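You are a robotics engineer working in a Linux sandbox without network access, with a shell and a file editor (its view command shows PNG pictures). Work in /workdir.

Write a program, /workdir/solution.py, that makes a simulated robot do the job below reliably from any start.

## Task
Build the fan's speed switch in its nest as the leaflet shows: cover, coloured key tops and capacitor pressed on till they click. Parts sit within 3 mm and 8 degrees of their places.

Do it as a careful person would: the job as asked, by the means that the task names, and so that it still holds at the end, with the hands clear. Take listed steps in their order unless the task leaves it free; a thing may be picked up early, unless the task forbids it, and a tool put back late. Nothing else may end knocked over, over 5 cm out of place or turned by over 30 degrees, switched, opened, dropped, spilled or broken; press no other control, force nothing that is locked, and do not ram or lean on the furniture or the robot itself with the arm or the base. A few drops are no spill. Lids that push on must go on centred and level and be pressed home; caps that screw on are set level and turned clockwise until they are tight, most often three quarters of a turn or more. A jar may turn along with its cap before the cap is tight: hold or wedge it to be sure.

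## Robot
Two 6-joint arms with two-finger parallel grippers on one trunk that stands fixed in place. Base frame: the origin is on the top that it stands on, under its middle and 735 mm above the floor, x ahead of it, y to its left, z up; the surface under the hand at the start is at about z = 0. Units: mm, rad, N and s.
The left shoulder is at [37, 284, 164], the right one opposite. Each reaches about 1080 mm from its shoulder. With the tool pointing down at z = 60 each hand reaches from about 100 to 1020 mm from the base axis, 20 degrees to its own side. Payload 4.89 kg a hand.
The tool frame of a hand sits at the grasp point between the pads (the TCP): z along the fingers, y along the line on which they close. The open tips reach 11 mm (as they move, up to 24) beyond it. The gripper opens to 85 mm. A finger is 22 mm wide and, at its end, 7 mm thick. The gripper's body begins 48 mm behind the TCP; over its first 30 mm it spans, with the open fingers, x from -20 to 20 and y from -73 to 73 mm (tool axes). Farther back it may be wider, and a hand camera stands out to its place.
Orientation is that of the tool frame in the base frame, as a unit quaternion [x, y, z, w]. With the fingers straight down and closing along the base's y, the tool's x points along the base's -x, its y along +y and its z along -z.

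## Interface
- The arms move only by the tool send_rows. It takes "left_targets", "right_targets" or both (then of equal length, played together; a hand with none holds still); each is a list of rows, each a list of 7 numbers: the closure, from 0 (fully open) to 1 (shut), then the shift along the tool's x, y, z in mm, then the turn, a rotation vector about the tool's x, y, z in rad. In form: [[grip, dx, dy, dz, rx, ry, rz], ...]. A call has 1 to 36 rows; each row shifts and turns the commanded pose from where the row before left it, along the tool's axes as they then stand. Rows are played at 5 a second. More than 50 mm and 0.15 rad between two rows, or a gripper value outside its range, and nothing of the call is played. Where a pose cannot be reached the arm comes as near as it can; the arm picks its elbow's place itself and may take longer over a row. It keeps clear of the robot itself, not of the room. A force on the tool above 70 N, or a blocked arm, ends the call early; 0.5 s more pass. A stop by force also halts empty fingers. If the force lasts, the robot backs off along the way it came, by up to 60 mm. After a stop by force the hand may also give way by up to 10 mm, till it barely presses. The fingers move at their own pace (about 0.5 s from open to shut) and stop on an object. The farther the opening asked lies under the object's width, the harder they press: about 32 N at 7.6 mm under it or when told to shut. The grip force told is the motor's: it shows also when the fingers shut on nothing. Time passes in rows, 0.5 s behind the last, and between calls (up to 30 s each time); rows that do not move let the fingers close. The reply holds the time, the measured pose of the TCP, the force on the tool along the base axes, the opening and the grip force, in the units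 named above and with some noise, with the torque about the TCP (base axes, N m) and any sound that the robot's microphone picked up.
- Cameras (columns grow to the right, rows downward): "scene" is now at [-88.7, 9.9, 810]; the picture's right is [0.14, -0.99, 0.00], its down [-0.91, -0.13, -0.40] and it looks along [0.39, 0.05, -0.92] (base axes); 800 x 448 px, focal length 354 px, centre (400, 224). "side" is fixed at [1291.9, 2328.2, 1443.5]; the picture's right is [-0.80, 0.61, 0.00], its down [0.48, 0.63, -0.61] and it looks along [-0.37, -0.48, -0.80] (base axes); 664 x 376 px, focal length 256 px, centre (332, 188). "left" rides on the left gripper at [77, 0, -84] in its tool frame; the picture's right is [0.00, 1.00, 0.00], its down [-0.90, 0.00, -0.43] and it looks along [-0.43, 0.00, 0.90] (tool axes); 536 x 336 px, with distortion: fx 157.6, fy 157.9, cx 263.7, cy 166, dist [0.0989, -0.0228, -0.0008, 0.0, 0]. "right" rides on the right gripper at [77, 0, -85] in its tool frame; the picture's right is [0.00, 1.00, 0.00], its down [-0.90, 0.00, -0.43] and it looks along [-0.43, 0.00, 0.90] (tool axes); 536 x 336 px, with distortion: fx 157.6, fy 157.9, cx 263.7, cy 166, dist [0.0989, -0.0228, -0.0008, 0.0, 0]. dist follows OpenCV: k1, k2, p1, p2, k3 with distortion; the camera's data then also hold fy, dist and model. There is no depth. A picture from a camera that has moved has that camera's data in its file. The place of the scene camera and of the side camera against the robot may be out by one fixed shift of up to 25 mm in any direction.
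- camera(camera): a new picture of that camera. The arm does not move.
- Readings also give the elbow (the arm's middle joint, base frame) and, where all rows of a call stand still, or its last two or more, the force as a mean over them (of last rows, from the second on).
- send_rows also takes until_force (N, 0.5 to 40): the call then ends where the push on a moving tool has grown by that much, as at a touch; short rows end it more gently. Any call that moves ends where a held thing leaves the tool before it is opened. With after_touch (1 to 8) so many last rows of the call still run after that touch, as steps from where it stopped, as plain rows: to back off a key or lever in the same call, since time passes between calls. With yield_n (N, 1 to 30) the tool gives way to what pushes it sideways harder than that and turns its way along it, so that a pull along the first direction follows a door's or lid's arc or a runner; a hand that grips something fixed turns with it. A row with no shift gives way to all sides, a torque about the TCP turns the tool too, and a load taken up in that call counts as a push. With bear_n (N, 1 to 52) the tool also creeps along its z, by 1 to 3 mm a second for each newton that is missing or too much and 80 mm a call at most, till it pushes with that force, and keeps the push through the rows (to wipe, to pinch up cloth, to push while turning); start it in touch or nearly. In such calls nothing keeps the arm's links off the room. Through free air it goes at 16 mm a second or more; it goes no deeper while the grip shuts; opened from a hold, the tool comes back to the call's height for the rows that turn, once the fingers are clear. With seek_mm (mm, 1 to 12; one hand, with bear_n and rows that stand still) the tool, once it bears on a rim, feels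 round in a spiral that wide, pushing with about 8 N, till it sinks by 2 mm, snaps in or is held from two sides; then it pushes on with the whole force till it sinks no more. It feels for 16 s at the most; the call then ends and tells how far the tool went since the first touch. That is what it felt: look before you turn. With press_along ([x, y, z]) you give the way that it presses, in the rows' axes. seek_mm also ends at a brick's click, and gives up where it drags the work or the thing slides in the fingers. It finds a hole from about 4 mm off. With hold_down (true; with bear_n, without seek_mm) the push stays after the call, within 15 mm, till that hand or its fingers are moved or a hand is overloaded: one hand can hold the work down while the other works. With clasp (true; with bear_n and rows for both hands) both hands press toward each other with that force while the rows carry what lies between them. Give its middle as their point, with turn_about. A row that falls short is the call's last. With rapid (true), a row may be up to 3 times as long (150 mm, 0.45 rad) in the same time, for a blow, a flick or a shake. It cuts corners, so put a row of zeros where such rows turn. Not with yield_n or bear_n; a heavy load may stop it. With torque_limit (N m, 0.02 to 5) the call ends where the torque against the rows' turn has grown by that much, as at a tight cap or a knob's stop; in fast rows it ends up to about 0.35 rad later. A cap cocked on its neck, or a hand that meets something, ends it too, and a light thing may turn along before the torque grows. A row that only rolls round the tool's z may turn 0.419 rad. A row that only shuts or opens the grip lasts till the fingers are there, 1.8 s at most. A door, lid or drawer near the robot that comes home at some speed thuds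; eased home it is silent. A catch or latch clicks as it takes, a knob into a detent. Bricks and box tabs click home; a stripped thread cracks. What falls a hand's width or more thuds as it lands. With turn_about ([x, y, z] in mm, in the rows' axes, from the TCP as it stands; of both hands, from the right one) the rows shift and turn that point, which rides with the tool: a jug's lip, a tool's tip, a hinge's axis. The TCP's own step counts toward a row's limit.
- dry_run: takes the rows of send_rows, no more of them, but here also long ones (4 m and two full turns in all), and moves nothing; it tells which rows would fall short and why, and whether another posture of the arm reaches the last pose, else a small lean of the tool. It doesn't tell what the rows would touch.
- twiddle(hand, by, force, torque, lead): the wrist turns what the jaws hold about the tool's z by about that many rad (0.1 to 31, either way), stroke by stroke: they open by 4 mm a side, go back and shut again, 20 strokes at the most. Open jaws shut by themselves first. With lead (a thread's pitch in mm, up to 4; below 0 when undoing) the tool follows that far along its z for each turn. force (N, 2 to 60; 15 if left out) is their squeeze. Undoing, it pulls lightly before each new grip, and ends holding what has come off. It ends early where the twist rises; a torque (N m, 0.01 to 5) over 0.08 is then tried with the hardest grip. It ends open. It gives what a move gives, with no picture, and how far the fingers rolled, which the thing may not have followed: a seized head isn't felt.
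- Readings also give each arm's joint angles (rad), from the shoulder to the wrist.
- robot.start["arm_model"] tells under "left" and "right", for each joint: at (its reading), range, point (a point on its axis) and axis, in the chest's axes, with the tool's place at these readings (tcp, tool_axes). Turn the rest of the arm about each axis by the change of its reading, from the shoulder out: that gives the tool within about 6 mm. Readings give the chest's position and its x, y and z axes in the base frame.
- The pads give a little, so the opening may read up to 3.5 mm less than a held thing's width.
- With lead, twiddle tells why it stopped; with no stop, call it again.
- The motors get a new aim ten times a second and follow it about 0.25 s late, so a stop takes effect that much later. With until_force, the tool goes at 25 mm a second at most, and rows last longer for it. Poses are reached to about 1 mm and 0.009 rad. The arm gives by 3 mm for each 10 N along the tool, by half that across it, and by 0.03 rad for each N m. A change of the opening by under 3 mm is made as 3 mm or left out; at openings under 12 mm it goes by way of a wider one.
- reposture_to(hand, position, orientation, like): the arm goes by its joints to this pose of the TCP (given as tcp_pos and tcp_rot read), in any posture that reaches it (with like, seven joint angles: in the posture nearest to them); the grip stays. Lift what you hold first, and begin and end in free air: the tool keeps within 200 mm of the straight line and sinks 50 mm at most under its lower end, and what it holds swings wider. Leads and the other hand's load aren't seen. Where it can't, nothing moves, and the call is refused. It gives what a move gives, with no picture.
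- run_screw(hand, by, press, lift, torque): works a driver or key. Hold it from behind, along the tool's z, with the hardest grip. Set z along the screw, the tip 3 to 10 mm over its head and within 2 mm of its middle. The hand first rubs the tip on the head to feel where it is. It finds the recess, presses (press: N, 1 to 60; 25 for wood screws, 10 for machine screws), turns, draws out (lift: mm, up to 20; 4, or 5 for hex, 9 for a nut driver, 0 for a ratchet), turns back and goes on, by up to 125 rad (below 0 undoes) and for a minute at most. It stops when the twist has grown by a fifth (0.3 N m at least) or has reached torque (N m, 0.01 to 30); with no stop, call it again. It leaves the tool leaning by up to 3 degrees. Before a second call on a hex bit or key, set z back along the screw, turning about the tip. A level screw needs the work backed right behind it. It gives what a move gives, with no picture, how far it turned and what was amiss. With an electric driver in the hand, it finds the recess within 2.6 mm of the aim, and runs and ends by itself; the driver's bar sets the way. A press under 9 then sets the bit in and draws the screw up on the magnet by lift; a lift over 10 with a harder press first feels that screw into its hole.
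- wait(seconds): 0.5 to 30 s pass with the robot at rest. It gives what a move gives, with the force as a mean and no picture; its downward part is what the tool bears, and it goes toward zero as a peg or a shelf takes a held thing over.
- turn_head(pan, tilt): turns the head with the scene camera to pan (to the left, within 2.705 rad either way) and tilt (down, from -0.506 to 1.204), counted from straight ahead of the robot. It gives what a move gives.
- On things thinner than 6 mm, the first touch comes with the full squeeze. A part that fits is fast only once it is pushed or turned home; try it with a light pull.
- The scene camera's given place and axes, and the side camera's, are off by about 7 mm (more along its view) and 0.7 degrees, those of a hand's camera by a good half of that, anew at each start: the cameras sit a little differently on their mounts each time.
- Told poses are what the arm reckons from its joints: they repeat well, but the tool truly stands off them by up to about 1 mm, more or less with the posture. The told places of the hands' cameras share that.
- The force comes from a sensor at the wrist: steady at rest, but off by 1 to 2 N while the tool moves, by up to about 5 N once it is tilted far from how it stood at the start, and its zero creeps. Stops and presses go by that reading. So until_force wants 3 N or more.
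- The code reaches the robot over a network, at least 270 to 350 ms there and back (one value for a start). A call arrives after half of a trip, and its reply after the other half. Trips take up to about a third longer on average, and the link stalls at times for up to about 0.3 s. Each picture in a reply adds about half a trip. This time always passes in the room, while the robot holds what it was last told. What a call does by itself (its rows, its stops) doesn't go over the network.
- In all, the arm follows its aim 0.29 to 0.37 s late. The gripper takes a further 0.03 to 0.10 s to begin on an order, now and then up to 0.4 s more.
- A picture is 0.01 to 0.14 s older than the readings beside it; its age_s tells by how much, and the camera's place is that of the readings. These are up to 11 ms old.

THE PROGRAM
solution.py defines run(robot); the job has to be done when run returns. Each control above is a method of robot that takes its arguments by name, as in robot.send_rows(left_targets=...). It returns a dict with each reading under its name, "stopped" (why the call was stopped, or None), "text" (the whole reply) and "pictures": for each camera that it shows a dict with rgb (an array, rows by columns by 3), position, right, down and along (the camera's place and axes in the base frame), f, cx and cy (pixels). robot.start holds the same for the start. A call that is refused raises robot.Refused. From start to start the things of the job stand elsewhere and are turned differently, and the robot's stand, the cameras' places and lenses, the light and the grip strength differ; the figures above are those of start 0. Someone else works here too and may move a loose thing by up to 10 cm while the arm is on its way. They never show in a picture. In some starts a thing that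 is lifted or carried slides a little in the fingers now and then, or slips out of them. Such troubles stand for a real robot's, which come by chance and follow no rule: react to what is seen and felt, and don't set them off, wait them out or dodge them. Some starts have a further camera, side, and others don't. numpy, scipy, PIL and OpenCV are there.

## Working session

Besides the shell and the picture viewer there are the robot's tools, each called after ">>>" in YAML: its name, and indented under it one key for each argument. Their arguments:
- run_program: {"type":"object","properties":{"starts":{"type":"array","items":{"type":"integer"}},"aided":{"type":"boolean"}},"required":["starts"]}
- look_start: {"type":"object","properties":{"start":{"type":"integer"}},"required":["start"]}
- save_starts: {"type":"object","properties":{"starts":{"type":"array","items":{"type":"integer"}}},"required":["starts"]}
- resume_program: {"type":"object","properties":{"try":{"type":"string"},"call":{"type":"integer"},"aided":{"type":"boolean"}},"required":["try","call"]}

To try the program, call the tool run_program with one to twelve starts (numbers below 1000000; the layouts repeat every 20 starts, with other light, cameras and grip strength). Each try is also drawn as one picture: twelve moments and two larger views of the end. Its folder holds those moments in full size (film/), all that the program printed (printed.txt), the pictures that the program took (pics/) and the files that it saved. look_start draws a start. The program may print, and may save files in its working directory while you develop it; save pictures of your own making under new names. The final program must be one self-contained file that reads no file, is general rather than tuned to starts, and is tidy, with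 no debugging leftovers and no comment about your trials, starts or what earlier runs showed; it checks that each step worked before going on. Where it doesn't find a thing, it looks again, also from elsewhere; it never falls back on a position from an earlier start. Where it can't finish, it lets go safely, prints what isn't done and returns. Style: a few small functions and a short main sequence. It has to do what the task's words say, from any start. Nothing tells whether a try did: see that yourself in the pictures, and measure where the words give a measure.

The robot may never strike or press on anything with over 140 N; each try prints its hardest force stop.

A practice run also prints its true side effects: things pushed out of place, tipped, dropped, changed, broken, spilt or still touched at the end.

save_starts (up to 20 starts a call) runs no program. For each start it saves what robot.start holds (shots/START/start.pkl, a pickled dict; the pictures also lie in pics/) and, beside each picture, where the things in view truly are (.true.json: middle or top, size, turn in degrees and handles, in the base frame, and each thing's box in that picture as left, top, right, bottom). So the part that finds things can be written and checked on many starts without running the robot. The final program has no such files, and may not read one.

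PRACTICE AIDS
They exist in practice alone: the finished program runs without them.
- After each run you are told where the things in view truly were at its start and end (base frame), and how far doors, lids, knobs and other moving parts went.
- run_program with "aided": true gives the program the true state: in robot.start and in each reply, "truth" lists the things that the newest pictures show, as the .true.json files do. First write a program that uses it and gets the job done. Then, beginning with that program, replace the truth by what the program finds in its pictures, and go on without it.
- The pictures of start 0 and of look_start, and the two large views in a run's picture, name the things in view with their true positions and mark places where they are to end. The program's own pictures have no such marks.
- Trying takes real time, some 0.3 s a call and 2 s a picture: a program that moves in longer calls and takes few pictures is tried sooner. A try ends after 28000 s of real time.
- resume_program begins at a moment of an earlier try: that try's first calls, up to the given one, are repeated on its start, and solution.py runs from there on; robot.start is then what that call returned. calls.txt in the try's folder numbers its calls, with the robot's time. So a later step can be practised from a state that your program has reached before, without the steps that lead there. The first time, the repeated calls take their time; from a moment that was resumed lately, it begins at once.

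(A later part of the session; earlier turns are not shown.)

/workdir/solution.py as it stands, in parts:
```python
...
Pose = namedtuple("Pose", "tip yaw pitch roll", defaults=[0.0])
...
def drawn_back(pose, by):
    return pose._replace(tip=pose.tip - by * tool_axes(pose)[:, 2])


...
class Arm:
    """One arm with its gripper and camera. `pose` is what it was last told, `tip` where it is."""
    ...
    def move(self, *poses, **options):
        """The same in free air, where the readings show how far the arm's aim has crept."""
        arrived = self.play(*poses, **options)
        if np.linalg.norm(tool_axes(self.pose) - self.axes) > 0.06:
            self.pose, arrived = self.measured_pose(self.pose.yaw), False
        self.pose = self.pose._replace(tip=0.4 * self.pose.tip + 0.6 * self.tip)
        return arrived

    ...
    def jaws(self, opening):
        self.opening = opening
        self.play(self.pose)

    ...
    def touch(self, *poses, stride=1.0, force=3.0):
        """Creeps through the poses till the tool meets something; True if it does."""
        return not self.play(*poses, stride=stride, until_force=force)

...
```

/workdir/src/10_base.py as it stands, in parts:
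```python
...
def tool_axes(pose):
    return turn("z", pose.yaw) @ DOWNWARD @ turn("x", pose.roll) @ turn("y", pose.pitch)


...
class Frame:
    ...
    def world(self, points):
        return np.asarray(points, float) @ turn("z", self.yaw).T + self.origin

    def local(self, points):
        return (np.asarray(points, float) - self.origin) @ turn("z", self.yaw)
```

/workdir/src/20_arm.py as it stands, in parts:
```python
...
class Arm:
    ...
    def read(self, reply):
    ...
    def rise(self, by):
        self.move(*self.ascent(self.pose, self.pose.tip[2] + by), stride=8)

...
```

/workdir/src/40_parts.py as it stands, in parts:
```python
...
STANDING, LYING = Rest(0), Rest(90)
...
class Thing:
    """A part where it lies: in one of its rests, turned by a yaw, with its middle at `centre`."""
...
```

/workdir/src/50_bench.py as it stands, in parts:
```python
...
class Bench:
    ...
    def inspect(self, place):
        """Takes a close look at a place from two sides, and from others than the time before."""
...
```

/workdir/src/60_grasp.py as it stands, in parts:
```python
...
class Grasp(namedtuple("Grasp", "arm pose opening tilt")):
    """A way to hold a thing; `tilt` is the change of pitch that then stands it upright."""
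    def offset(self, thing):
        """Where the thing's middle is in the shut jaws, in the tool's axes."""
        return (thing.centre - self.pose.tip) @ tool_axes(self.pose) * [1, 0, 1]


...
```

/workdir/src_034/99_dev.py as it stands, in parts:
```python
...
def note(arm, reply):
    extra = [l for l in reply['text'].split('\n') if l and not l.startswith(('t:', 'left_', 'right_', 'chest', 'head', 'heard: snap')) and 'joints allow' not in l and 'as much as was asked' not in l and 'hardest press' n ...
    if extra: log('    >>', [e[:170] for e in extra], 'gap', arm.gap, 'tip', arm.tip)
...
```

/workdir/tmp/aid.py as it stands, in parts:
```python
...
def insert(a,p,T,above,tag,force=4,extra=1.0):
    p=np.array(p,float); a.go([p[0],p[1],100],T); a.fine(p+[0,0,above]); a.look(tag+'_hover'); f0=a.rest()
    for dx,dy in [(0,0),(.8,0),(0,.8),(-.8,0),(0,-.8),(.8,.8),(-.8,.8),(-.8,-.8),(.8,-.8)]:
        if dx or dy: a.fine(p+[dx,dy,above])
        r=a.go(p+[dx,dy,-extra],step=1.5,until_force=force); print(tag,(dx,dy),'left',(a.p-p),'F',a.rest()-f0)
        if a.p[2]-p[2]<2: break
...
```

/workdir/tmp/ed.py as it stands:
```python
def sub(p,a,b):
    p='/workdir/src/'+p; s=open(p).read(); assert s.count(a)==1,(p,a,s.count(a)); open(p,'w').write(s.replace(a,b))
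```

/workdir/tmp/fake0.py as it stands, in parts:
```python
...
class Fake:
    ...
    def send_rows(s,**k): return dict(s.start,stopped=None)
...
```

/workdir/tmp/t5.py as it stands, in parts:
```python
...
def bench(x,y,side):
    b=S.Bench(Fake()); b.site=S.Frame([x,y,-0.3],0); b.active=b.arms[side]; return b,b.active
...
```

```bash
cd /workdir; cat src/99_dev.py; cat build.sh
```

```text
import pickle, time, os
np.set_printoptions(suppress=True, precision=1, linewidth=200)
DEV = dict(n=0, calls=0, truth={}, t=0)
_log = open('log.txt', 'w') if not os.path.exists('src') else None
def log(*a, level=0):
    if _log: print('[%d %ds]' % (DEV['calls'], DEV['t']), *a, file=_log, flush=True)
    elif level <= int(os.environ.get('LV', 0)): print(*a)
def keep(arm, view):
    DEV['n'] += 1
    pickle.dump((arm.name, view.picture, view.tcp, view.tip, arm.mount, arm.site and (arm.site.origin, arm.site.yaw), arm.pose and tuple(arm.pose), DEV['truth']), open('v%03d.pkl' % DEV['n'], 'wb'))
    log('    view', DEV['n'], level=2)
def note(arm, reply):
    extra = [l for l in reply['text'].split('\n') if l and not l.startswith(('t:', 'left_', 'right_', 'chest', 'head', 'heard: snap')) and 'joints allow' not in l and 'as much as was asked' not in l and 'hardest press' not in l and 'stops so far' not in l]
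    if extra: log('    >>', [e[:170] for e in extra], 'gap', arm.gap, 'tip', arm.tip)
def truth(thing):
    T = [t for t in (DEV['truth'] or []) if thing.kind.name in t['name']]
    if not T: return ''
    t = min(T, key=lambda t: np.linalg.norm(thing.centre - t['centre']))
    return 'ERR %s tilt %s' % (thing.centre - t['centre'], t['tilt'])
def in_hand(arm, kind, inside):
    arm.look()
    T = [t for t in (DEV['truth'] or []) if kind.name in t['name']]
    if T:
        t = min(T, key=lambda t: np.linalg.norm(arm.tip - t['centre']))
        log('  in hand v%d' % DEV['n'], 'off', np.array(t['centre']) - arm.tip - arm.axes @ inside, 'yaw', t['yaw'], 'tilt', t['tilt'], 'gap', arm.gap)
def finale(bench):
    arm = bench.active
    if bench.site and not arm.holding:
        bench.view_from(arm, Pose(bench.site.world([-45, -20, 90]), 0, -15))
    log('  END', *['%s %s%s' % (t['name'].split()[-2][:3] + t['name'].split()[-1][:3], bench.site.local(t['centre']).round().astype(int), ' tilt %d' % t['tilt'] if t['tilt'] else '') for t in DEV['truth'] or [] if not any(k in t['name'] for k in ('board', 'leaflet', 'housing'))])
class Spy:
    def __init__(s, robot): s.r = robot; s.start = robot.start; s.Refused = robot.Refused
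    def __getattr__(s, k):
        def f(**kw):
            DEV['calls'] += 1
            if DEV['calls'] == DEV.get('cap', 1000): raise Failed('cap')
            r = getattr(s.r, k)(**kw)
            DEV['t'] = r.get('t', DEV['t'])
            if k == 'camera': DEV['truth'] = r.get('truth')
            return r
        return f
_run = run
def run(robot):
    t = time.time()
    _run(Spy(robot)); print('real %.0f s' % (time.time() - t))
#!/bin/sh
# ./build.sh [final]
cd /workdir
if [ "$1" = final ]; then cat src/[1-8]*.py | grep -v '#DEV$' > solution.py; else cat src/[1-9]*.py > solution.py; fi
python3 -c "import solution" && wc -l solution.py
```

```bash
cd /workdir; sed -n 86,135p runs/034_start413/calls.txt | awk '{printf "%s:%s:%s  ", $1,$2,substr($4,1,4)}'; echo; cat > tmp/m413.py <<'E'
import sys, cv2, numpy as np
run=sys.argv[1]; names=sys.argv[3:]; cols=int(sys.argv[2])
ims=[]
for n in names:
    im=cv2.imread(f'runs/{run}/pics/{n}.png')[:230,60:476]
    im=cv2.resize(im,None,fx=1.25,fy=1.25,interpolation=cv2.INTER_CUBIC)
    cv2.putText(im,n,(4,16),0,0.6,(0,255,255),2)
    ims.append(im)
while len(ims)%cols: ims.append(ims[0]*0)
cv2.imwrite('tmp/o.png',np.vstack([np.hstack(ims[i:i+cols]) for i in range(0,len(ims),cols)]))
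E
python3 tmp/m413.py 034_start413 3 153_left 156_left 166_left 170_left 173_left 176_left 180_left 183_left 206_left 210_left 213_left 222_left
```

```text
86:114.3:send  87:114.6:came  88:115.1:dry_  89:116.9:send  90:117.2:came  91:119.3:send  92:119.7:dry_  93:122.5:send  94:122.8:came  95:123.3:dry_  96:125.4:send  97:125.7:came  98:126.2:dry_  99:128.2:send  100:128.6:came  101:129.0:dry_  102:130.8:send  103:131.1:came  104:131.7:dry_  105:133.5:send  106:133.8:came  107:165.9:send  108:166.3:dry_  109:168.7:send  110:169.0:came  111:169.4:dry_  112:171.1:send  113:171.4:came  114:175.3:dry_  115:179.5:send  116:182.0:send  117:183.4:send  118:186.0:send  119:187.6:send  120:193.4:send  121:194.9:send  122:196.5:send  123:199.8:send  124:201.7:send  125:203.3:send  126:203.6:dry_  127:204.8:send  128:208.8:send  129:209.1:came  130:209.6:dry_  131:211.2:send  132:211.5:came  133:214.5:dry_  134:218.7:send  135:221.2:send  
```

View /workdir/tmp/o.png

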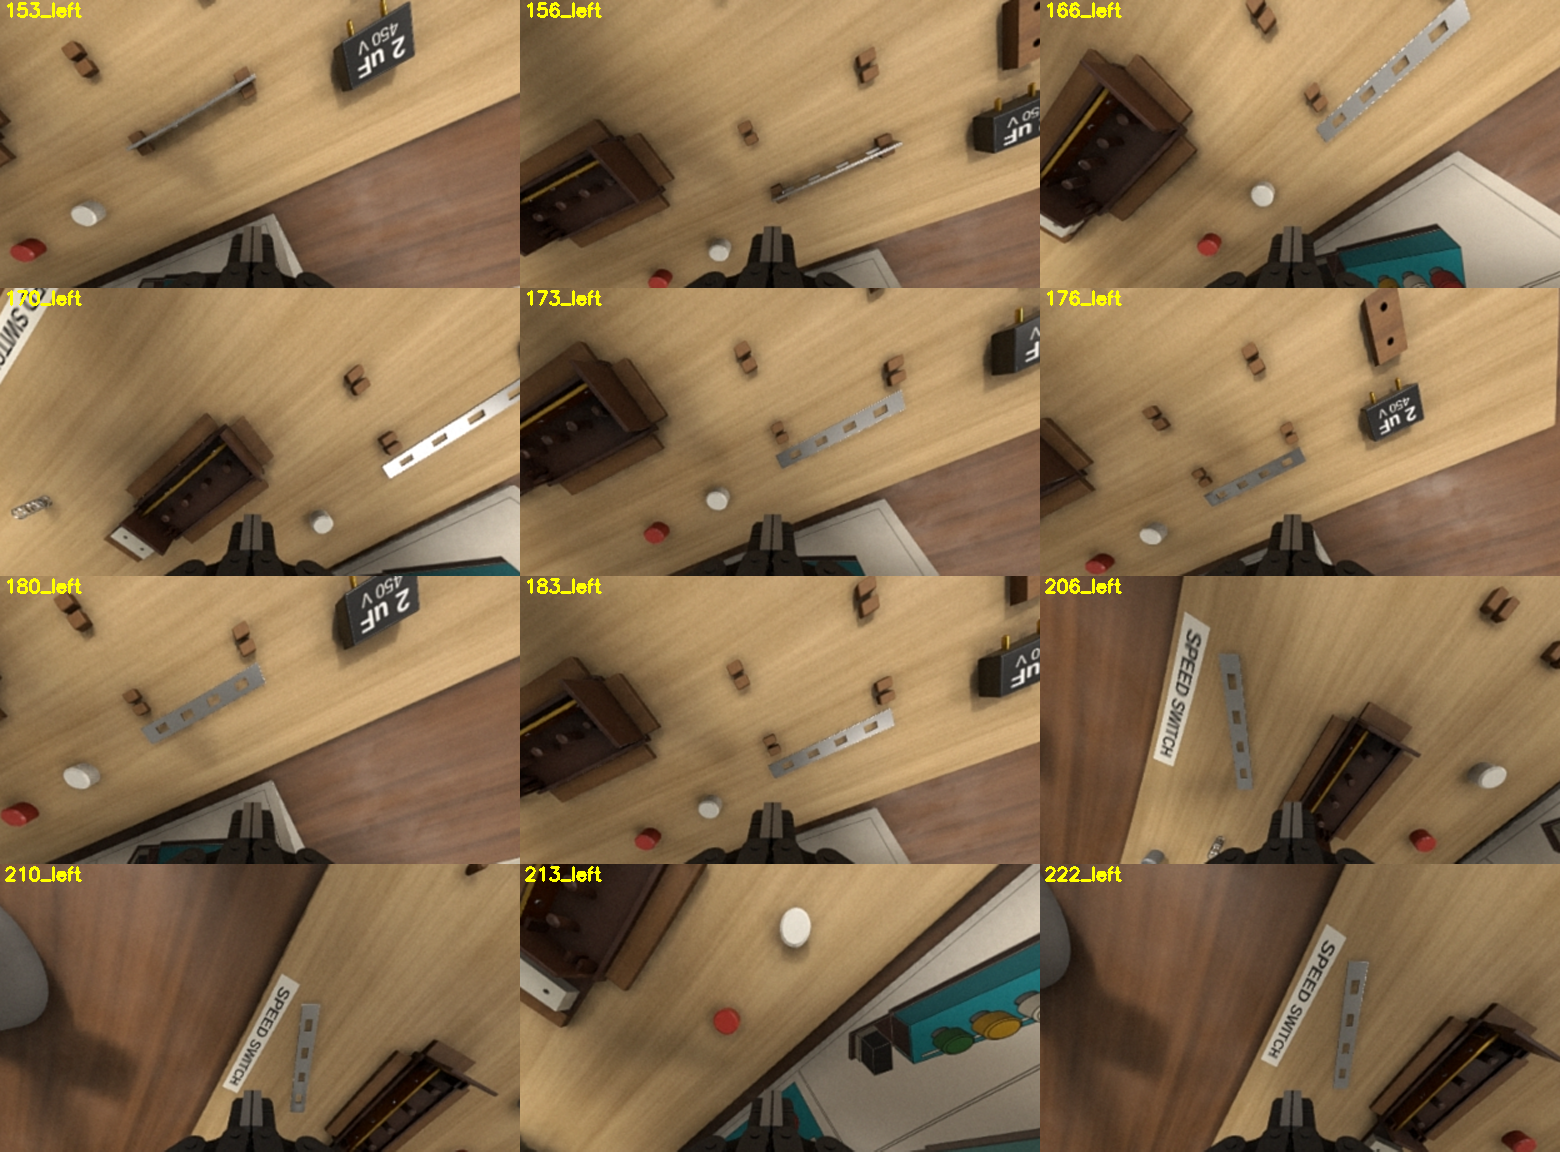

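```bash
cd /workdir; grep -n "def hand_over" -A36 src/60_grasp.py; cat tmp/98_sabotage.py; grep -l "hand over\|handed\|hand_over" runs/0{29,30,31,32,33}_*/log.txt 2>/dev/null; cat sh
```

```text
205:def hand_over(bench, thing, grasp):
206-    """Holds a nipped strip out aslant, for the other hand to take by its faces; the strip and how it is then held."""
207-    giver, taker = sorted(bench.arms, key=lambda arm: arm is not grasp.arm)
208-    accept = Pose(bench.site.world([105, 0, 100]), 0, 0, 45 * taker.side)
209-    offer = Pose(accept.tip, 0, grasp.pose.pitch, 45 * giver.side)
210-    offer = offer._replace(tip=accept.tip - tool_axes(offer) @ grasp.offset(thing))
211-    giver.rise(24)
212-    if not carry(bench, giver, offer, 20):
213-        return thing, None
214-    approach = [drawn_back(accept, by) for by in (120, 40, 0)]
215-    taker.opening = 18
216-    if taker.can_reach(*approach) and taker.move(*approach[:2]) and not taker.touch(accept, stride=6, force=6):
217-        taker.jaws(0)
218-    log("  handover", giver.gap, taker.gap, giver.tip - offer.tip, taker.tip - accept.tip, giver.force, taker.force)  #DEV
219-    bench.active, leaver = (taker, giver) if taker.holding and taker.gap < 4 else (giver, taker)
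220-    leaver.jaws(leaver.gap + 12)
221-    leaver.move(drawn_back(leaver.pose, 120), stride=20)
222-    bench.park(leaver)
223-    if leaver is taker:
224-        set_aside(bench, thing, grasp)
225-        return thing, None
226-    upright = Thing(thing.kind, STANDING, 90, thing.centre, thing.ground)
227-    return upright, Grasp(taker, Pose(upright.centre, 0, 0), 16, 0)
228-
229-
230-def make_handy(bench, awkward):
231-    """Stands a part up, or moves it to where it can be stood up or taken, or else clears away a neighbour."""
232-    def distance(thing):
233-        return np.linalg.norm(thing.centre - awkward.centre)
234-
235-    for thing in sorted((thing for thing in bench.things if distance(thing) < 75), key=distance):
236-        arm = bench.arm_for(thing.centre)
237-        righting = [] if thing.kind is CAPACITOR or thing.long else righting_grasps(thing)
238-        grasp = choose(bench, arm, thing, righting) or choose(bench, arm, thing, shifting_grasps(thing))
239-        if grasp:
240-            grasp = take(bench, thing, grasp, (0, span(thing, grasp.pose.yaw) + 1))
241-            return grasp and set_aside(bench, thing, grasp)


# sabotage test: drop the long parts on purpose
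STEPS = [STEPS[0], STEPS[1], STEPS[10]]
_carry, _dropped = carry, set()
def carry(bench, arm, pose, hang):
    key = 'cover' if len(bench.wanted) == 14 else len(bench.wanted)
    if key not in _dropped:
        _dropped.add(key)
        rng = np.random.default_rng(int(abs(bench.arms[0].mount[0]) * 1e4) + len(_dropped))
        way, start = bench.way(arm, pose, hang), arm.tip
        def R(g, r, k, dz=0.):
            reply = arm.robot.send_rows(**{arm.name + '_targets': [[g, 0., 0., dz, float(r), 0., 0.]] * k})
            arm.read(reply); note(arm, reply)
        if key == 'cover':
            spot = [s for s in bench.free_spots(130) if bench.arm_for(s) is arm][0]
            arm.move(*bench.way(arm, Pose(spot + 130 * UP, 0 if abs(arm.pose.yaw) < 90 else 180 * np.sign(arm.pose.yaw), 0), hang))
            roll, n, g = 0.14 * (1 if abs(arm.pose.yaw) < 90 else -1), rng.choice([7, 9, 11]), 0.1
            R(1., roll, 1)
            roll *= 1 if arm.axes[1, 2] * arm.side < 0 else -1
            if roll * (1 if abs(arm.pose.yaw) < 90 else -1) < 0: R(1., roll, 2)
            n -= 1; back = n + 1
        else:
            share = rng.uniform(0.0, 0.2)
            arm.move(*way[:3], way[2]._replace(tip=way[2].tip + share * (way[3].tip - way[2].tip) + [rng.uniform(-20, 20), 0, 0], yaw=way[2].yaw + rng.uniform(-10, 10), pitch=rng.uniform(-5, 5)))
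            roll, n, g = rng.choice([-1, 1]) * 0.1, rng.choice([1, 3, 4]), 0.8
            back = n
        R(1., roll, n); R(g, 0, 1); R(g, 0, 3); R(g, 0, 3, -20.); R(g, -roll, back)
        arm.pose = arm.pose._replace(tip=arm.tip)
        arm.jaws(0)
        log('  SABOTAGE', key, arm.tip, n)
        for place in (arm.tip, start):
            bench.inspect(place * [1, 1, 0])
        return False
    return _carry(bench, arm, pose, hang)
#!/bin/sh
# ./sh run from n
K=0 W=${W:-150} ./lg runs/$1 | grep -v "no reach\|survey\|END\| site \|agreeing\|in hand\| down \| press " | sed 's/Rest(tilt=\(-\?[0-9]*\), axis=.\(.\)., perch=\([0-9]*\))/\2\1+\3/; s/ (the readings.*//; s/; the commanded.*//; s/the force on the tool passed its limit/FORCE/' | tail -n +${2:-1} | head -${3:-30}
```

```bash
cd /workdir; for r in runs/034_*; do python3 - "$r" <<'E'
import sys
r=sys.argv[1]
L=[l.split() for l in open(r+'/calls.txt')]
import collections
print(r, len(L), L[-1][1], collections.Counter(l[3] for l in L))
E
done; grep -n "def carry" -A18 src/60_grasp.py; grep -n "def play" -A22 src/20_arm.py
```

```text
runs/034_start400 590 1009.6 Counter({'send_rows': 378, 'dry_run': 132, 'camera': 80})
runs/034_start402 776 1172.4 Counter({'send_rows': 446, 'dry_run': 220, 'camera': 110})
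runs/034_start403 533 878.7 Counter({'send_rows': 348, 'dry_run': 113, 'camera': 72})
runs/034_start404 575 978.7 Counter({'send_rows': 363, 'dry_run': 130, 'camera': 82})
runs/034_start405 581 1005.2 Counter({'send_rows': 378, 'dry_run': 127, 'camera': 76})
runs/034_start406 574 962.5 Counter({'send_rows': 370, 'dry_run': 128, 'camera': 76})
runs/034_start408 579 1004.5 Counter({'send_rows': 364, 'dry_run': 129, 'camera': 86})
runs/034_start410 573 954.2 Counter({'send_rows': 370, 'dry_run': 127, 'camera': 76})
runs/034_start413 317 538.9 Counter({'send_rows': 143, 'dry_run': 92, 'camera': 82})
runs/034_start415 622 974.4 Counter({'send_rows': 384, 'dry_run': 156, 'camera': 82})
runs/034_start417 539 901.3 Counter({'send_rows': 355, 'dry_run': 112, 'camera': 72})
runs/034_start419 566 989.0 Counter({'send_rows': 369, 'dry_run': 121, 'camera': 76})
154:def carry(bench, arm, pose, hang):
155-    """Brings the held part to a pose; False, after a look for it, if it has dropped out."""
156-    start = arm.tip
157-    for _ in range(3):
158-        if arm.move(*bench.way(arm, pose, hang)) and arm.holding:
159-            return True
160-        arm.jaws(0)
161-        if not arm.holding:
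162-            log("  DROPPED at", arm.tip)  #DEV
163-            for place in (arm.tip, start):
164-                bench.inspect(place * [1, 1, 0])
165-            return False
166-    raise Failed(f"the {arm.name} arm is blocked")
167-
168-
169-def placings(bench, thing, grasp):
170-    """The poses at which the held part can be put down on the board, each with the part as it would then rest."""
171-    arm, pitch = grasp.arm, grasp.pose.pitch + grasp.tilt
172-    held = (thing.outline() - grasp.pose.tip) @ tool_axes(grasp.pose)
46:    def play(self, *poses, stride=40.0, dwell=0, **options):
47-        """Goes through the poses; False if the arm was stopped on the way."""
48-        rows = self.rows(poses, self.opening, stride, dwell=dwell)
49-        for first in range(0, len(rows), 36):
50-            reply = self.robot.send_rows(**{self.name + "_targets": rows[first:first + 36]}, **options)
51-            self.read(reply)
52-            note(self, reply)  #DEV
53-            if reply["stopped"]:
54-                if poses[-1][1:] == self.pose[1:]:
55-                    self.pose = self.pose._replace(tip=self.tip)
56-                else:
57-                    self.pose = self.measured_pose((self.pose.yaw + poses[-1].yaw) / 2)
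58-                return False
59-        self.pose = poses[-1]
60-        return True
61-
62-    def move(self, *poses, **options):
63-        """The same in free air, where the readings show how far the arm's aim has crept."""
64-        arrived = self.play(*poses, **options)
65-        if np.linalg.norm(tool_axes(self.pose) - self.axes) > 0.06:
66-            log("    RESYNC", self.pose, self.measured_pose(self.pose.yaw))  #DEV
67-            self.pose, arrived = self.measured_pose(self.pose.yaw), False
68-        self.pose = self.pose._replace(tip=0.4 * self.pose.tip + 0.6 * self.tip)
```

```bash
cd /workdir; cp solution.py solution_034.py
cat src/[1-8]*.py | grep -v '#DEV$' > solution.py; cat >> solution.py <<'E'


def run(robot):
    np.set_printoptions(suppress=True, precision=1)
    print(robot.start['text'])
    left, right = Arm(robot, 'left'), Arm(robot, 'right')
    print(left.pose, right.pose)
    for c in ('left', 'right'):
        r = robot.camera(camera=c)
        for t in r.get('truth', []):
            if 'latch' in t['name']: print(t)
    right.opening = 18
    goal = drawn_back(right.pose, -40)
    rows = right.rows([goal], 18, 6)
    r = robot.send_rows(right_targets=rows, until_force=6)
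    print(r['text'])
    for c in ('left', 'right'):
        r = robot.camera(camera=c)
        for t in r.get('truth', []):
            if 'latch' in t['name']: print(t)
E
python3 -c "import solution"
```

```text
(no output)
```

>>> resume_program:
  try: "034_start413"
  call: 166
  aided: true

```text
start 413: the program ran to its end; ended at 275 s after 5 calls; force stops 0; side effects: ks latch is still touched; picture: runs/035_start413/film.png
truly, at the start (base frame, mm): latch bar middle [430.0, 240.0, 19.0], turned -90.0 degrees; contact strip middle [375.0, 240.0, 19.0], turned -90.0 degrees; key plunger middle [232.0, -116.0, 29.0], turned 30.0 degrees; key plunger middle [252.0, -192.0, 29.0], turned -45.0 degrees; red key top middle [464.0, 39.0, 19.0], turned 173.0 degrees; white key top middle [458.0, 116.0, 19.0], turned 103.0 degrees; yellow key top middle [509.0, -196.0, 19.0], turned 67.0 degrees; green key top middle [474.0, -265.0, 19.0], turned 57.0 degrees; switch cover middle [410.0, -260.0, 25.0], turned -93.0 degrees; run capacitor middle [448.0, 361.0, 20.0], turned 180.0 degrees; speed switch leaflet middle [632.0, 50.0, 133.0], turned -90.0 degrees; speed switch board middle [360.0, 50.0, 11.0], turned -90.0 degrees; switch housing middle [360.0, 30.0, 29.0], turned -90.0 degrees
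truly, at the end (base frame, mm): latch bar middle [467.0, 51.0, 98.0], turned 0.0 degrees; contact strip middle [346.0, 49.0, 24.0], turned -90.0 degrees; key plunger middle [232.0, -116.0, 29.0], turned 30.0 degrees; key plunger middle [299.0, -300.0, 29.0], turned -38.0 degrees; key spring middle [285.0, -65.0, 24.0], turned 87.0 degrees; key plunger middle [252.0, -192.0, 29.0], turned -45.0 degrees; key spring middle [291.0, 224.0, 24.0], turned -142.0 degrees; key plunger middle [222.0, -313.0, 29.0], turned 9.0 degrees; red key top middle [464.0, 39.0, 19.0], turned 173.0 degrees; white key top middle [458.0, 116.0, 19.0], turned 103.0 degrees; yellow key top middle [509.0, -196.0, 19.0], turned 67.0 degrees; green key top middle [474.0, -265.0, 19.0], turned 57.0 degrees; switch cover middle [410.0, -260.0, 25.0], turned -93.0 degrees; run capacitor middle [448.0, 361.0, 20.0], turned -178.0 degrees; switch housing middle [360.0, 30.0, 29.0], turned -90.0 degrees; speed switch board middle [360.0, 50.0, 11.0], turned -90.0 degrees
176]
left_ft_force: [0.5, 0.1, 0.6]
left_wrist_torque: [0.03, 0.02, -0.02]
left_finger_gap: 14.0
left_finger_force: 45.3
left_joint angles: [0.122, 0.265, 0.0, 2.021, 1.866, 0.801, -0.213]
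left_elbow: [169.1, 400.0, 573.9]
right_tcp_pos: [463.5, 3.9, 144.4]
right_tcp_rot: [0.0, 0.925, 0.38, -0.004]
right_ft_force: [-0.6, 2.8, 3.3]
right_wrist_torque: [-0.62, -0.02, -0.09]
right_finger_gap: 17.9
right_finger_force: 0.0
right_joint angles: [0.276, 0.225, 0.0, 2.166, 2.646, 0.827, 0.375]
right_elbow: [149.0, -387.1, 578.0]
right joints allow a turn about the tool's z of: [2.618, -3.316]
chest position: [0.0, -0.1, 164.0]
chest axes: [[1.0, 0.0001, 0.0], [-0.0001, 1.0, 0.0], [0.0, 0.0, 1.0]]
Pose(tip=array([438.3,  52. , 101.6]), yaw=np.float64(-0.32803728087350237), pitch=np.float64(21.82733957997482), roll=np.float64(44.97015373306307)) Pose(tip=array([463.3,  21.1, 127. ]), yaw=np.float64(-0.24489323455929934), pitch=np.float64(0.5961306296974529), roll=np.float64(-44.665870788888235))
{'name': 'latch bar', 'centre': [467.0, 50.0, 100.0], 'size': [105.0, 2.0, 14.0], 'yaw': 0.0, 'tilt': 46, 'foot_top_z': [94.0, 105.0]}
{'name': 'latch bar', 'centre': [467.0, 50.0, 100.0], 'size': [105.0, 2.0, 14.0], 'yaw': 0.0, 'tilt': 46, 'foot_top_z': [94.0, 105.0]}
t: 274.2
left_tcp_pos: [447.7, 68.6, 116.3]
left_tcp_rot: [0.075, 0.907, -0.375, -0.176]
left_ft_force: [0.1, 0.8, 0.8]
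left_wrist_torque: [-0.02, 0.02, -0.01]
left_finger_gap: 14.0
left_finger_force: 44.6
left_joint angles: [0.12, 0.265, 0.0, 2.023, 1.868, 0.803, -0.216]
left_elbow: [170.0, 399.9, 573.9]
right_tcp_pos: [463.5, 24.6, 124.2]
right_tcp_rot: [0.001, 0.924, 0.382, -0.002]
right_ft_force: [-0.1, 2.5, 3.1]
right_wrist_torque: [-0.54, -0.03, -0.12]
right_finger_gap: 17.9
right_finger_force: 0.0
right_joint angles: [0.318, 0.3, 0.0, 2.155, 2.752, 0.834, 0.435]
right_elbow: [177.9, -373.9, 570.0]
right joints allow a turn about the tool's z of: [2.618, -3.491]
chest position: [0.0, -0.1, 164.0]
chest axes: [[1.0, 0.0, 0.0], [0.0, 1.0, 0.0], [0.0, 0.0, 1.0]]
stopped in row 7 (right hand): the force on the tool changed by as much as was asked (hand on the other arm); the commanded pose now lies on the row's line, as far along as the tool got
{'name': 'latch bar', 'centre': [467.0, 51.0, 98.0], 'size': [105.0, 2.0, 14.0], 'yaw': 0.0, 'tilt': 46, 'foot_top_z': [93.0, 104.0]}
{'name': 'latch bar', 'centre': [467.0, 51.0, 98.0], 'size': [105.0, 2.0, 14.0], 'yaw': 0.0, 'tilt': 46, 'foot_top_z': [93.0, 104.0]}
```

```bash
cd /workdir; grep -h "handover" runs/0{29,30,31,32,33}_*/log.txt | cut -c1-170; grep -h "other arm" runs/0{29,30,31,32,33}_*/log.txt | cut -c1-200 | head; cat src/[1-8]*.py | grep -v '#DEV$' > solution.py; cat >> solution.py <<'E'


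def run(robot):
    np.set_printoptions(suppress=True, precision=1)
    left, right = Arm(robot, 'left'), Arm(robot, 'right')
    left.opening = 0
    def show(tag, c='right'):
        r = robot.camera(camera=c)
        print(tag, left.gap, right.gap, left.force, right.force, right.tip, [(t['centre'], t['yaw'], t['tilt']) for t in r.get('truth', []) if 'latch' in t['name']])
    right.opening = 18
    right.move(right.pose._replace(tip=right.pose.tip + [9, 0, 0]))
    show('before')
    print(right.touch(drawn_back(right.pose, -40), stride=6, force=6))
    show('there')
    right.jaws(0)
    show('shut')
    left.jaws(left.gap + 12)
    show('open')
    left.move(drawn_back(left.pose, 120), stride=20)
    show('away')
    left.move(Pose(np.array([400.0, 400.0, 250.0]), 0, 0))
    right.move(right.pose._replace(roll=0, yaw=0, pitch=0))
    show('up')
E
python3 -c "import solution"
```

```text
[309 457s]   handover 14.0 2.0 [-0.1  0.5  0.5] [-0.7  0.1  0.6] [ 0.1 -2.3 -3.2] [-1.2  3.7  4.8]
[245 399s]   handover 14.0 2.0 [-0.6  0.3  0.4] [0.  0.4 0.3] [ 0.2 -1.1 -1.2] [0.  0.8 2.6]
[176 273s]   handover 13.9 2.0 [ 0.4 -0.4 -0. ] [-0.9 -0.1 -0.3] [-0.9  1.7 -0.5] [1.8 0.1 1.4]
[243 447s]   handover 13.9 18.0 [ 0.1 -0.4  0.5] [0.7 7.8 6.9] [-1.2  1.1  0.1] [2.  0.8 0.8]
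[271 497s]   handover 13.6 1.9 [-1.1  0.7  1.1] [ 0.9  0.9 -0.6] [-0.8  0.2  0. ] [1.4 1.1 0. ]
```

>>> resume_program:
  try: "034_start413"
  call: 166
  aided: true

```text
start 413: the program ran to its end; ended at 287 s after 13 calls; force stops 0; side effects: ks latch is still touched; picture: runs/036_start413/film.png
truly, at the start (base frame, mm): latch bar middle [430.0, 240.0, 19.0], turned -90.0 degrees; contact strip middle [375.0, 240.0, 19.0], turned -90.0 degrees; key plunger middle [232.0, -116.0, 29.0], turned 30.0 degrees; key plunger middle [252.0, -192.0, 29.0], turned -45.0 degrees; red key top middle [464.0, 39.0, 19.0], turned 173.0 degrees; white key top middle [458.0, 116.0, 19.0], turned 103.0 degrees; yellow key top middle [509.0, -196.0, 19.0], turned 67.0 degrees; green key top middle [474.0, -265.0, 19.0], turned 57.0 degrees; switch cover middle [410.0, -260.0, 25.0], turned -93.0 degrees; run capacitor middle [448.0, 361.0, 20.0], turned 180.0 degrees; speed switch leaflet middle [632.0, 50.0, 133.0], turned -90.0 degrees; speed switch board middle [360.0, 50.0, 11.0], turned -90.0 degrees; switch housing middle [360.0, 30.0, 29.0], turned -90.0 degrees
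truly, at the end (base frame, mm): latch bar middle [467.0, 50.0, 99.0], turned 0.0 degrees; contact strip middle [346.0, 49.0, 24.0], turned -90.0 degrees; key plunger middle [232.0, -116.0, 29.0], turned 30.0 degrees; key plunger middle [299.0, -300.0, 29.0], turned -38.0 degrees; key spring middle [285.0, -65.0, 24.0], turned 87.0 degrees; key plunger middle [252.0, -192.0, 29.0], turned -45.0 degrees; key plunger middle [222.0, -313.0, 29.0], turned 9.0 degrees; red key top middle [464.0, 39.0, 19.0], turned 173.0 degrees; white key top middle [458.0, 116.0, 19.0], turned 103.0 degrees; yellow key top middle [509.0, -196.0, 19.0], turned 67.0 degrees; green key top middle [474.0, -265.0, 19.0], turned 57.0 degrees; switch cover middle [410.0, -260.0, 25.0], turned -93.0 degrees; run capacitor middle [448.0, 361.0, 20.0], turned -178.0 degrees; switch housing middle [360.0, 30.0, 29.0], turned -90.0 degrees; speed switch leaflet middle [632.0, 50.0, 133.0], turned -90.0 degrees; speed switch board middle [360.0, 50.0, 11.0], turned -90.0 degrees
before 14.0 17.9 [0.5 0.1 0.6] [-1.   2.8  2.7] [472.4  21.1 127.2] [([467.0, 50.0, 100.0], 0.0, 46)]
False
there 14.0 17.9 [0.5 0.1 0.6] [-0.4  2.5  2.9] [472.4  48.7  98.7] [([467.0, 50.0, 99.0], 0.0, 46)]
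shut 14.0 2.0 [0.5 0.1 0.6] [-0.5  3.8  4.3] [472.3  48.9  99. ] [([467.0, 49.0, 99.0], 0.0, 46)]
open 26.3 2.0 [ 0.5 -0.2  0.5] [-0.5  3.8  4.3] [472.3  48.9  99. ] [([467.0, 49.0, 99.0], 0.0, 45)]
away 26.3 2.0 [0.9 0.2 1.7] [-0.5  3.8  4.3] [472.3  48.9  99. ] [([467.0, 49.0, 99.0], 0.0, 45)]
up 26.3 2.0 [-0.3  0.4  0.1] [-0.1 -0.9  0.4] [472.7  49.6  99.1] [([467.0, 49.0, 99.0], 0.0, 1)]
```

```bash
cd /workdir; cat src/[1-8]*.py | grep -v '#DEV$' > solution.py; cat >> solution.py <<'E'


def run(robot):
    np.set_printoptions(suppress=True, precision=1)
    left, right = Arm(robot, 'left'), Arm(robot, 'right')
    left.opening = 0
    def show(tag, c='left'):
        r = robot.camera(camera=c)
        print(tag, left.gap, right.gap, left.force, right.force, left.tip, [(t['centre'], t['yaw'], t['tilt']) for t in r.get('truth', []) if 'latch' in t['name']])
    right.opening = 18
    print(right.touch(drawn_back(right.pose, -40), stride=6, force=6))
    show('there')
    right.jaws(right.gap + 12)
    show('open')
    right.move(drawn_back(right.pose, 120), stride=20)
    show('away')
    right.move(Pose(np.array([400.0, -400.0, 250.0]), 0, 0))
    left.move(left.pose._replace(roll=0))
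    show('level')
    left.move(left.pose._replace(tip=np.array([290., 140., 90.]), yaw=-50))
    show('moved')
E
python3 -c "import solution"
```

```text
(no output)
```

>>> resume_program:
  try: "034_start413"
  call: 166
  aided: true

```text
start 413: the program ran to its end; ended at 287 s after 11 calls; force stops 0; side effects: ks latch is still touched; picture: runs/037_start413/film.png
truly, at the start (base frame, mm): latch bar middle [430.0, 240.0, 19.0], turned -90.0 degrees; contact strip middle [375.0, 240.0, 19.0], turned -90.0 degrees; key plunger middle [232.0, -116.0, 29.0], turned 30.0 degrees; key plunger middle [252.0, -192.0, 29.0], turned -45.0 degrees; red key top middle [464.0, 39.0, 19.0], turned 173.0 degrees; white key top middle [458.0, 116.0, 19.0], turned 103.0 degrees; yellow key top middle [509.0, -196.0, 19.0], turned 67.0 degrees; green key top middle [474.0, -265.0, 19.0], turned 57.0 degrees; switch cover middle [410.0, -260.0, 25.0], turned -93.0 degrees; run capacitor middle [448.0, 361.0, 20.0], turned 180.0 degrees; speed switch leaflet middle [632.0, 50.0, 133.0], turned -90.0 degrees; speed switch board middle [360.0, 50.0, 11.0], turned -90.0 degrees; switch housing middle [360.0, 30.0, 29.0], turned -90.0 degrees
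truly, at the end (base frame, mm): latch bar middle [308.0, 119.0, 87.0], turned -50.0 degrees; contact strip middle [346.0, 49.0, 24.0], turned -90.0 degrees; key plunger middle [232.0, -116.0, 29.0], turned 30.0 degrees; key spring middle [249.0, 323.0, 24.0], turned 65.0 degrees; key plunger middle [299.0, -300.0, 29.0], turned -38.0 degrees; key spring middle [285.0, -65.0, 24.0], turned 87.0 degrees; key plunger middle [252.0, -192.0, 29.0], turned -45.0 degrees; key spring middle [291.0, 224.0, 24.0], turned -142.0 degrees; key plunger middle [222.0, -313.0, 29.0], turned 9.0 degrees; red key top middle [464.0, 39.0, 19.0], turned 173.0 degrees; white key top middle [458.0, 116.0, 19.0], turned 103.0 degrees; yellow key top middle [509.0, -196.0, 19.0], turned 67.0 degrees; green key top middle [474.0, -265.0, 19.0], turned 57.0 degrees; switch cover middle [410.0, -260.0, 25.0], turned -93.0 degrees; run capacitor middle [448.0, 361.0, 20.0], turned -178.0 degrees; speed switch board middle [360.0, 50.0, 11.0], turned -90.0 degrees
True
there 14.0 17.9 [0.5 0.1 0.6] [0.1 2.7 2.3] [438.3  52.  101.6] [([467.0, 51.0, 98.0], 0.0, 46)]
open 14.0 29.7 [0.5 0.1 0.6] [1.5 1.  1.4] [438.3  52.  101.6] [([467.0, 51.0, 99.0], 0.0, 45)]
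away 14.0 30.0 [0.5 0.1 0.6] [-0.3  2.6  2.5] [438.3  52.  101.6] [([467.0, 51.0, 98.0], 0.0, 46)]
level 14.0 30.0 [0.1 2.1 0.2] [ 0.5 -0.3  0.9] [439.   52.3 101.2] [([467.0, 53.0, 98.0], 0.0, 91)]
moved 14.0 30.0 [1.3 1.6 0.1] [ 0.5 -0.3  0.9] [289.8 140.2  89.7] [([308.0, 119.0, 87.0], -50.0, 91)]
```

```bash
cd /workdir; cat tmp/ed.py; python3 - <<'E'
import sys; sys.path.insert(0,'tmp')
from ed import sub
sub('src/60_grasp.py', '''    accept = Pose(bench.site.world([105, 0, 100]), 0, 0, 45 * taker.side)
    offer = Pose(accept.tip, 0, grasp.pose.pitch, 45 * giver.side)
    offer = offer._replace(tip=accept.tip - tool_axes(offer) @ grasp.offset(thing))
    giver.rise(24)
    if not carry(bench, giver, offer, 20):
        return thing, None
''', '''    offer = Pose(bench.site.world([100, 0, 100]), 0, grasp.pose.pitch, 45 * giver.side)
    to_middle = tool_axes(offer) @ grasp.offset(thing)
    giver.rise(24)
    if not carry(bench, giver, offer._replace(tip=offer.tip - to_middle), 20):
        return thing, None
    middle = taker.site.world(giver.site.local(giver.tip + to_middle))
    accept = Pose(middle + [9, 0, 0], 0, 0, 45 * taker.side)        # past the middle, clear of the giver's fingers
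''')
sub('src/60_grasp.py', '''giver.tip - offer.tip, taker.tip - accept.tip''', '''giver.tip + to_middle - offer.tip, taker.tip - accept.tip''')
sub('src/60_grasp.py', '''    upright = Thing(thing.kind, STANDING, 90, thing.centre, thing.ground)
    return upright, Grasp(taker, Pose(upright.centre, 0, 0), 16, 0)
''', '''    upright = Thing(thing.kind, STANDING, 90, middle, thing.ground)
    return upright, Grasp(taker, Pose(upright.centre + [taker.tip[0] - middle[0], 0, 0], 0, 0), 16, 0)
''')
E
cat > src/98_test.py <<'E'


# sabotage test: drop the strips flat on purpose
STEPS = [STEPS[0], STEPS[1]]
_carry, _dropped = carry, set()
def carry(bench, arm, pose, hang):
    key = len(bench.wanted)
    if key not in _dropped:
        _dropped.add(key)
        rng = np.random.default_rng(int(abs(bench.arms[0].mount[0]) * 1e4) + len(_dropped))
        way, start = bench.way(arm, pose, hang), arm.tip
        def R(g, r, k, dz=0.):
            reply = arm.robot.send_rows(**{arm.name + '_targets': [[g, 0., 0., dz, float(r), 0., 0.]] * k})
            arm.read(reply); note(arm, reply)
        arm.move(*way[:3], way[2]._replace(tip=way[2].tip + [rng.uniform(-25, 15), rng.uniform(-15, 15), 0], yaw=way[2].yaw + rng.uniform(-15, 15)))
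        roll = 0.11 * (1 if arm.axes[0, 1] < 0 else -1)
        n, g = 6, 0.7
        R(1., roll, n); R(g, 0, 1); R(g, 0, 3); R(g, 0, 3, -20.); R(g, -roll, n)
        arm.pose = arm.pose._replace(tip=arm.tip)
        arm.jaws(0)
        log('  SABOTAGE', key, arm.tip, n)
        for place in (arm.tip, start):
            bench.inspect(place * [1, 1, 0])
        return False
    return _carry(bench, arm, pose, hang)
E
cp src/98_test.py tmp/98_flat.py; python3 - <<'E'
import numpy as np
from scipy.spatial.transform import Rotation as R
# check the lean: fingers should point away from the robot (+x)
for yaw in (90,-90):
    A=R.from_euler('z',yaw,degrees=True).as_matrix()@np.diag([-1.,1,-1])
    roll=0.66*(1 if A[0,1]<0 else -1)
    print(yaw,(A@R.from_rotvec([roll,0,0]).as_matrix())[:,2])
E
./build.sh
```

```text
def sub(p,a,b):
    p='/workdir/src/'+p; s=open(p).read(); assert s.count(a)==1,(p,a,s.count(a)); open(p,'w').write(s.replace(a,b))
90 [ 6.13116852e-01 -1.36139289e-16 -7.89992231e-01]
-90 [ 6.13116852e-01  1.36139289e-16 -7.89992231e-01]
1236 solution.py
Traceback (most recent call last):
  File "<stdin>", line 3, in <module>
  File "/workdir/tmp/ed.py", line 2, in sub
    p='/workdir/src/'+p; s=open(p).read(); assert s.count(a)==1,(p,a,s.count(a)); open(p,'w').write(s.replace(a,b))
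                           ~~~~^^^
FileNotFoundError: [Errno 2] No such file or directory: '/workdir/src/src/60_grasp.py'
```

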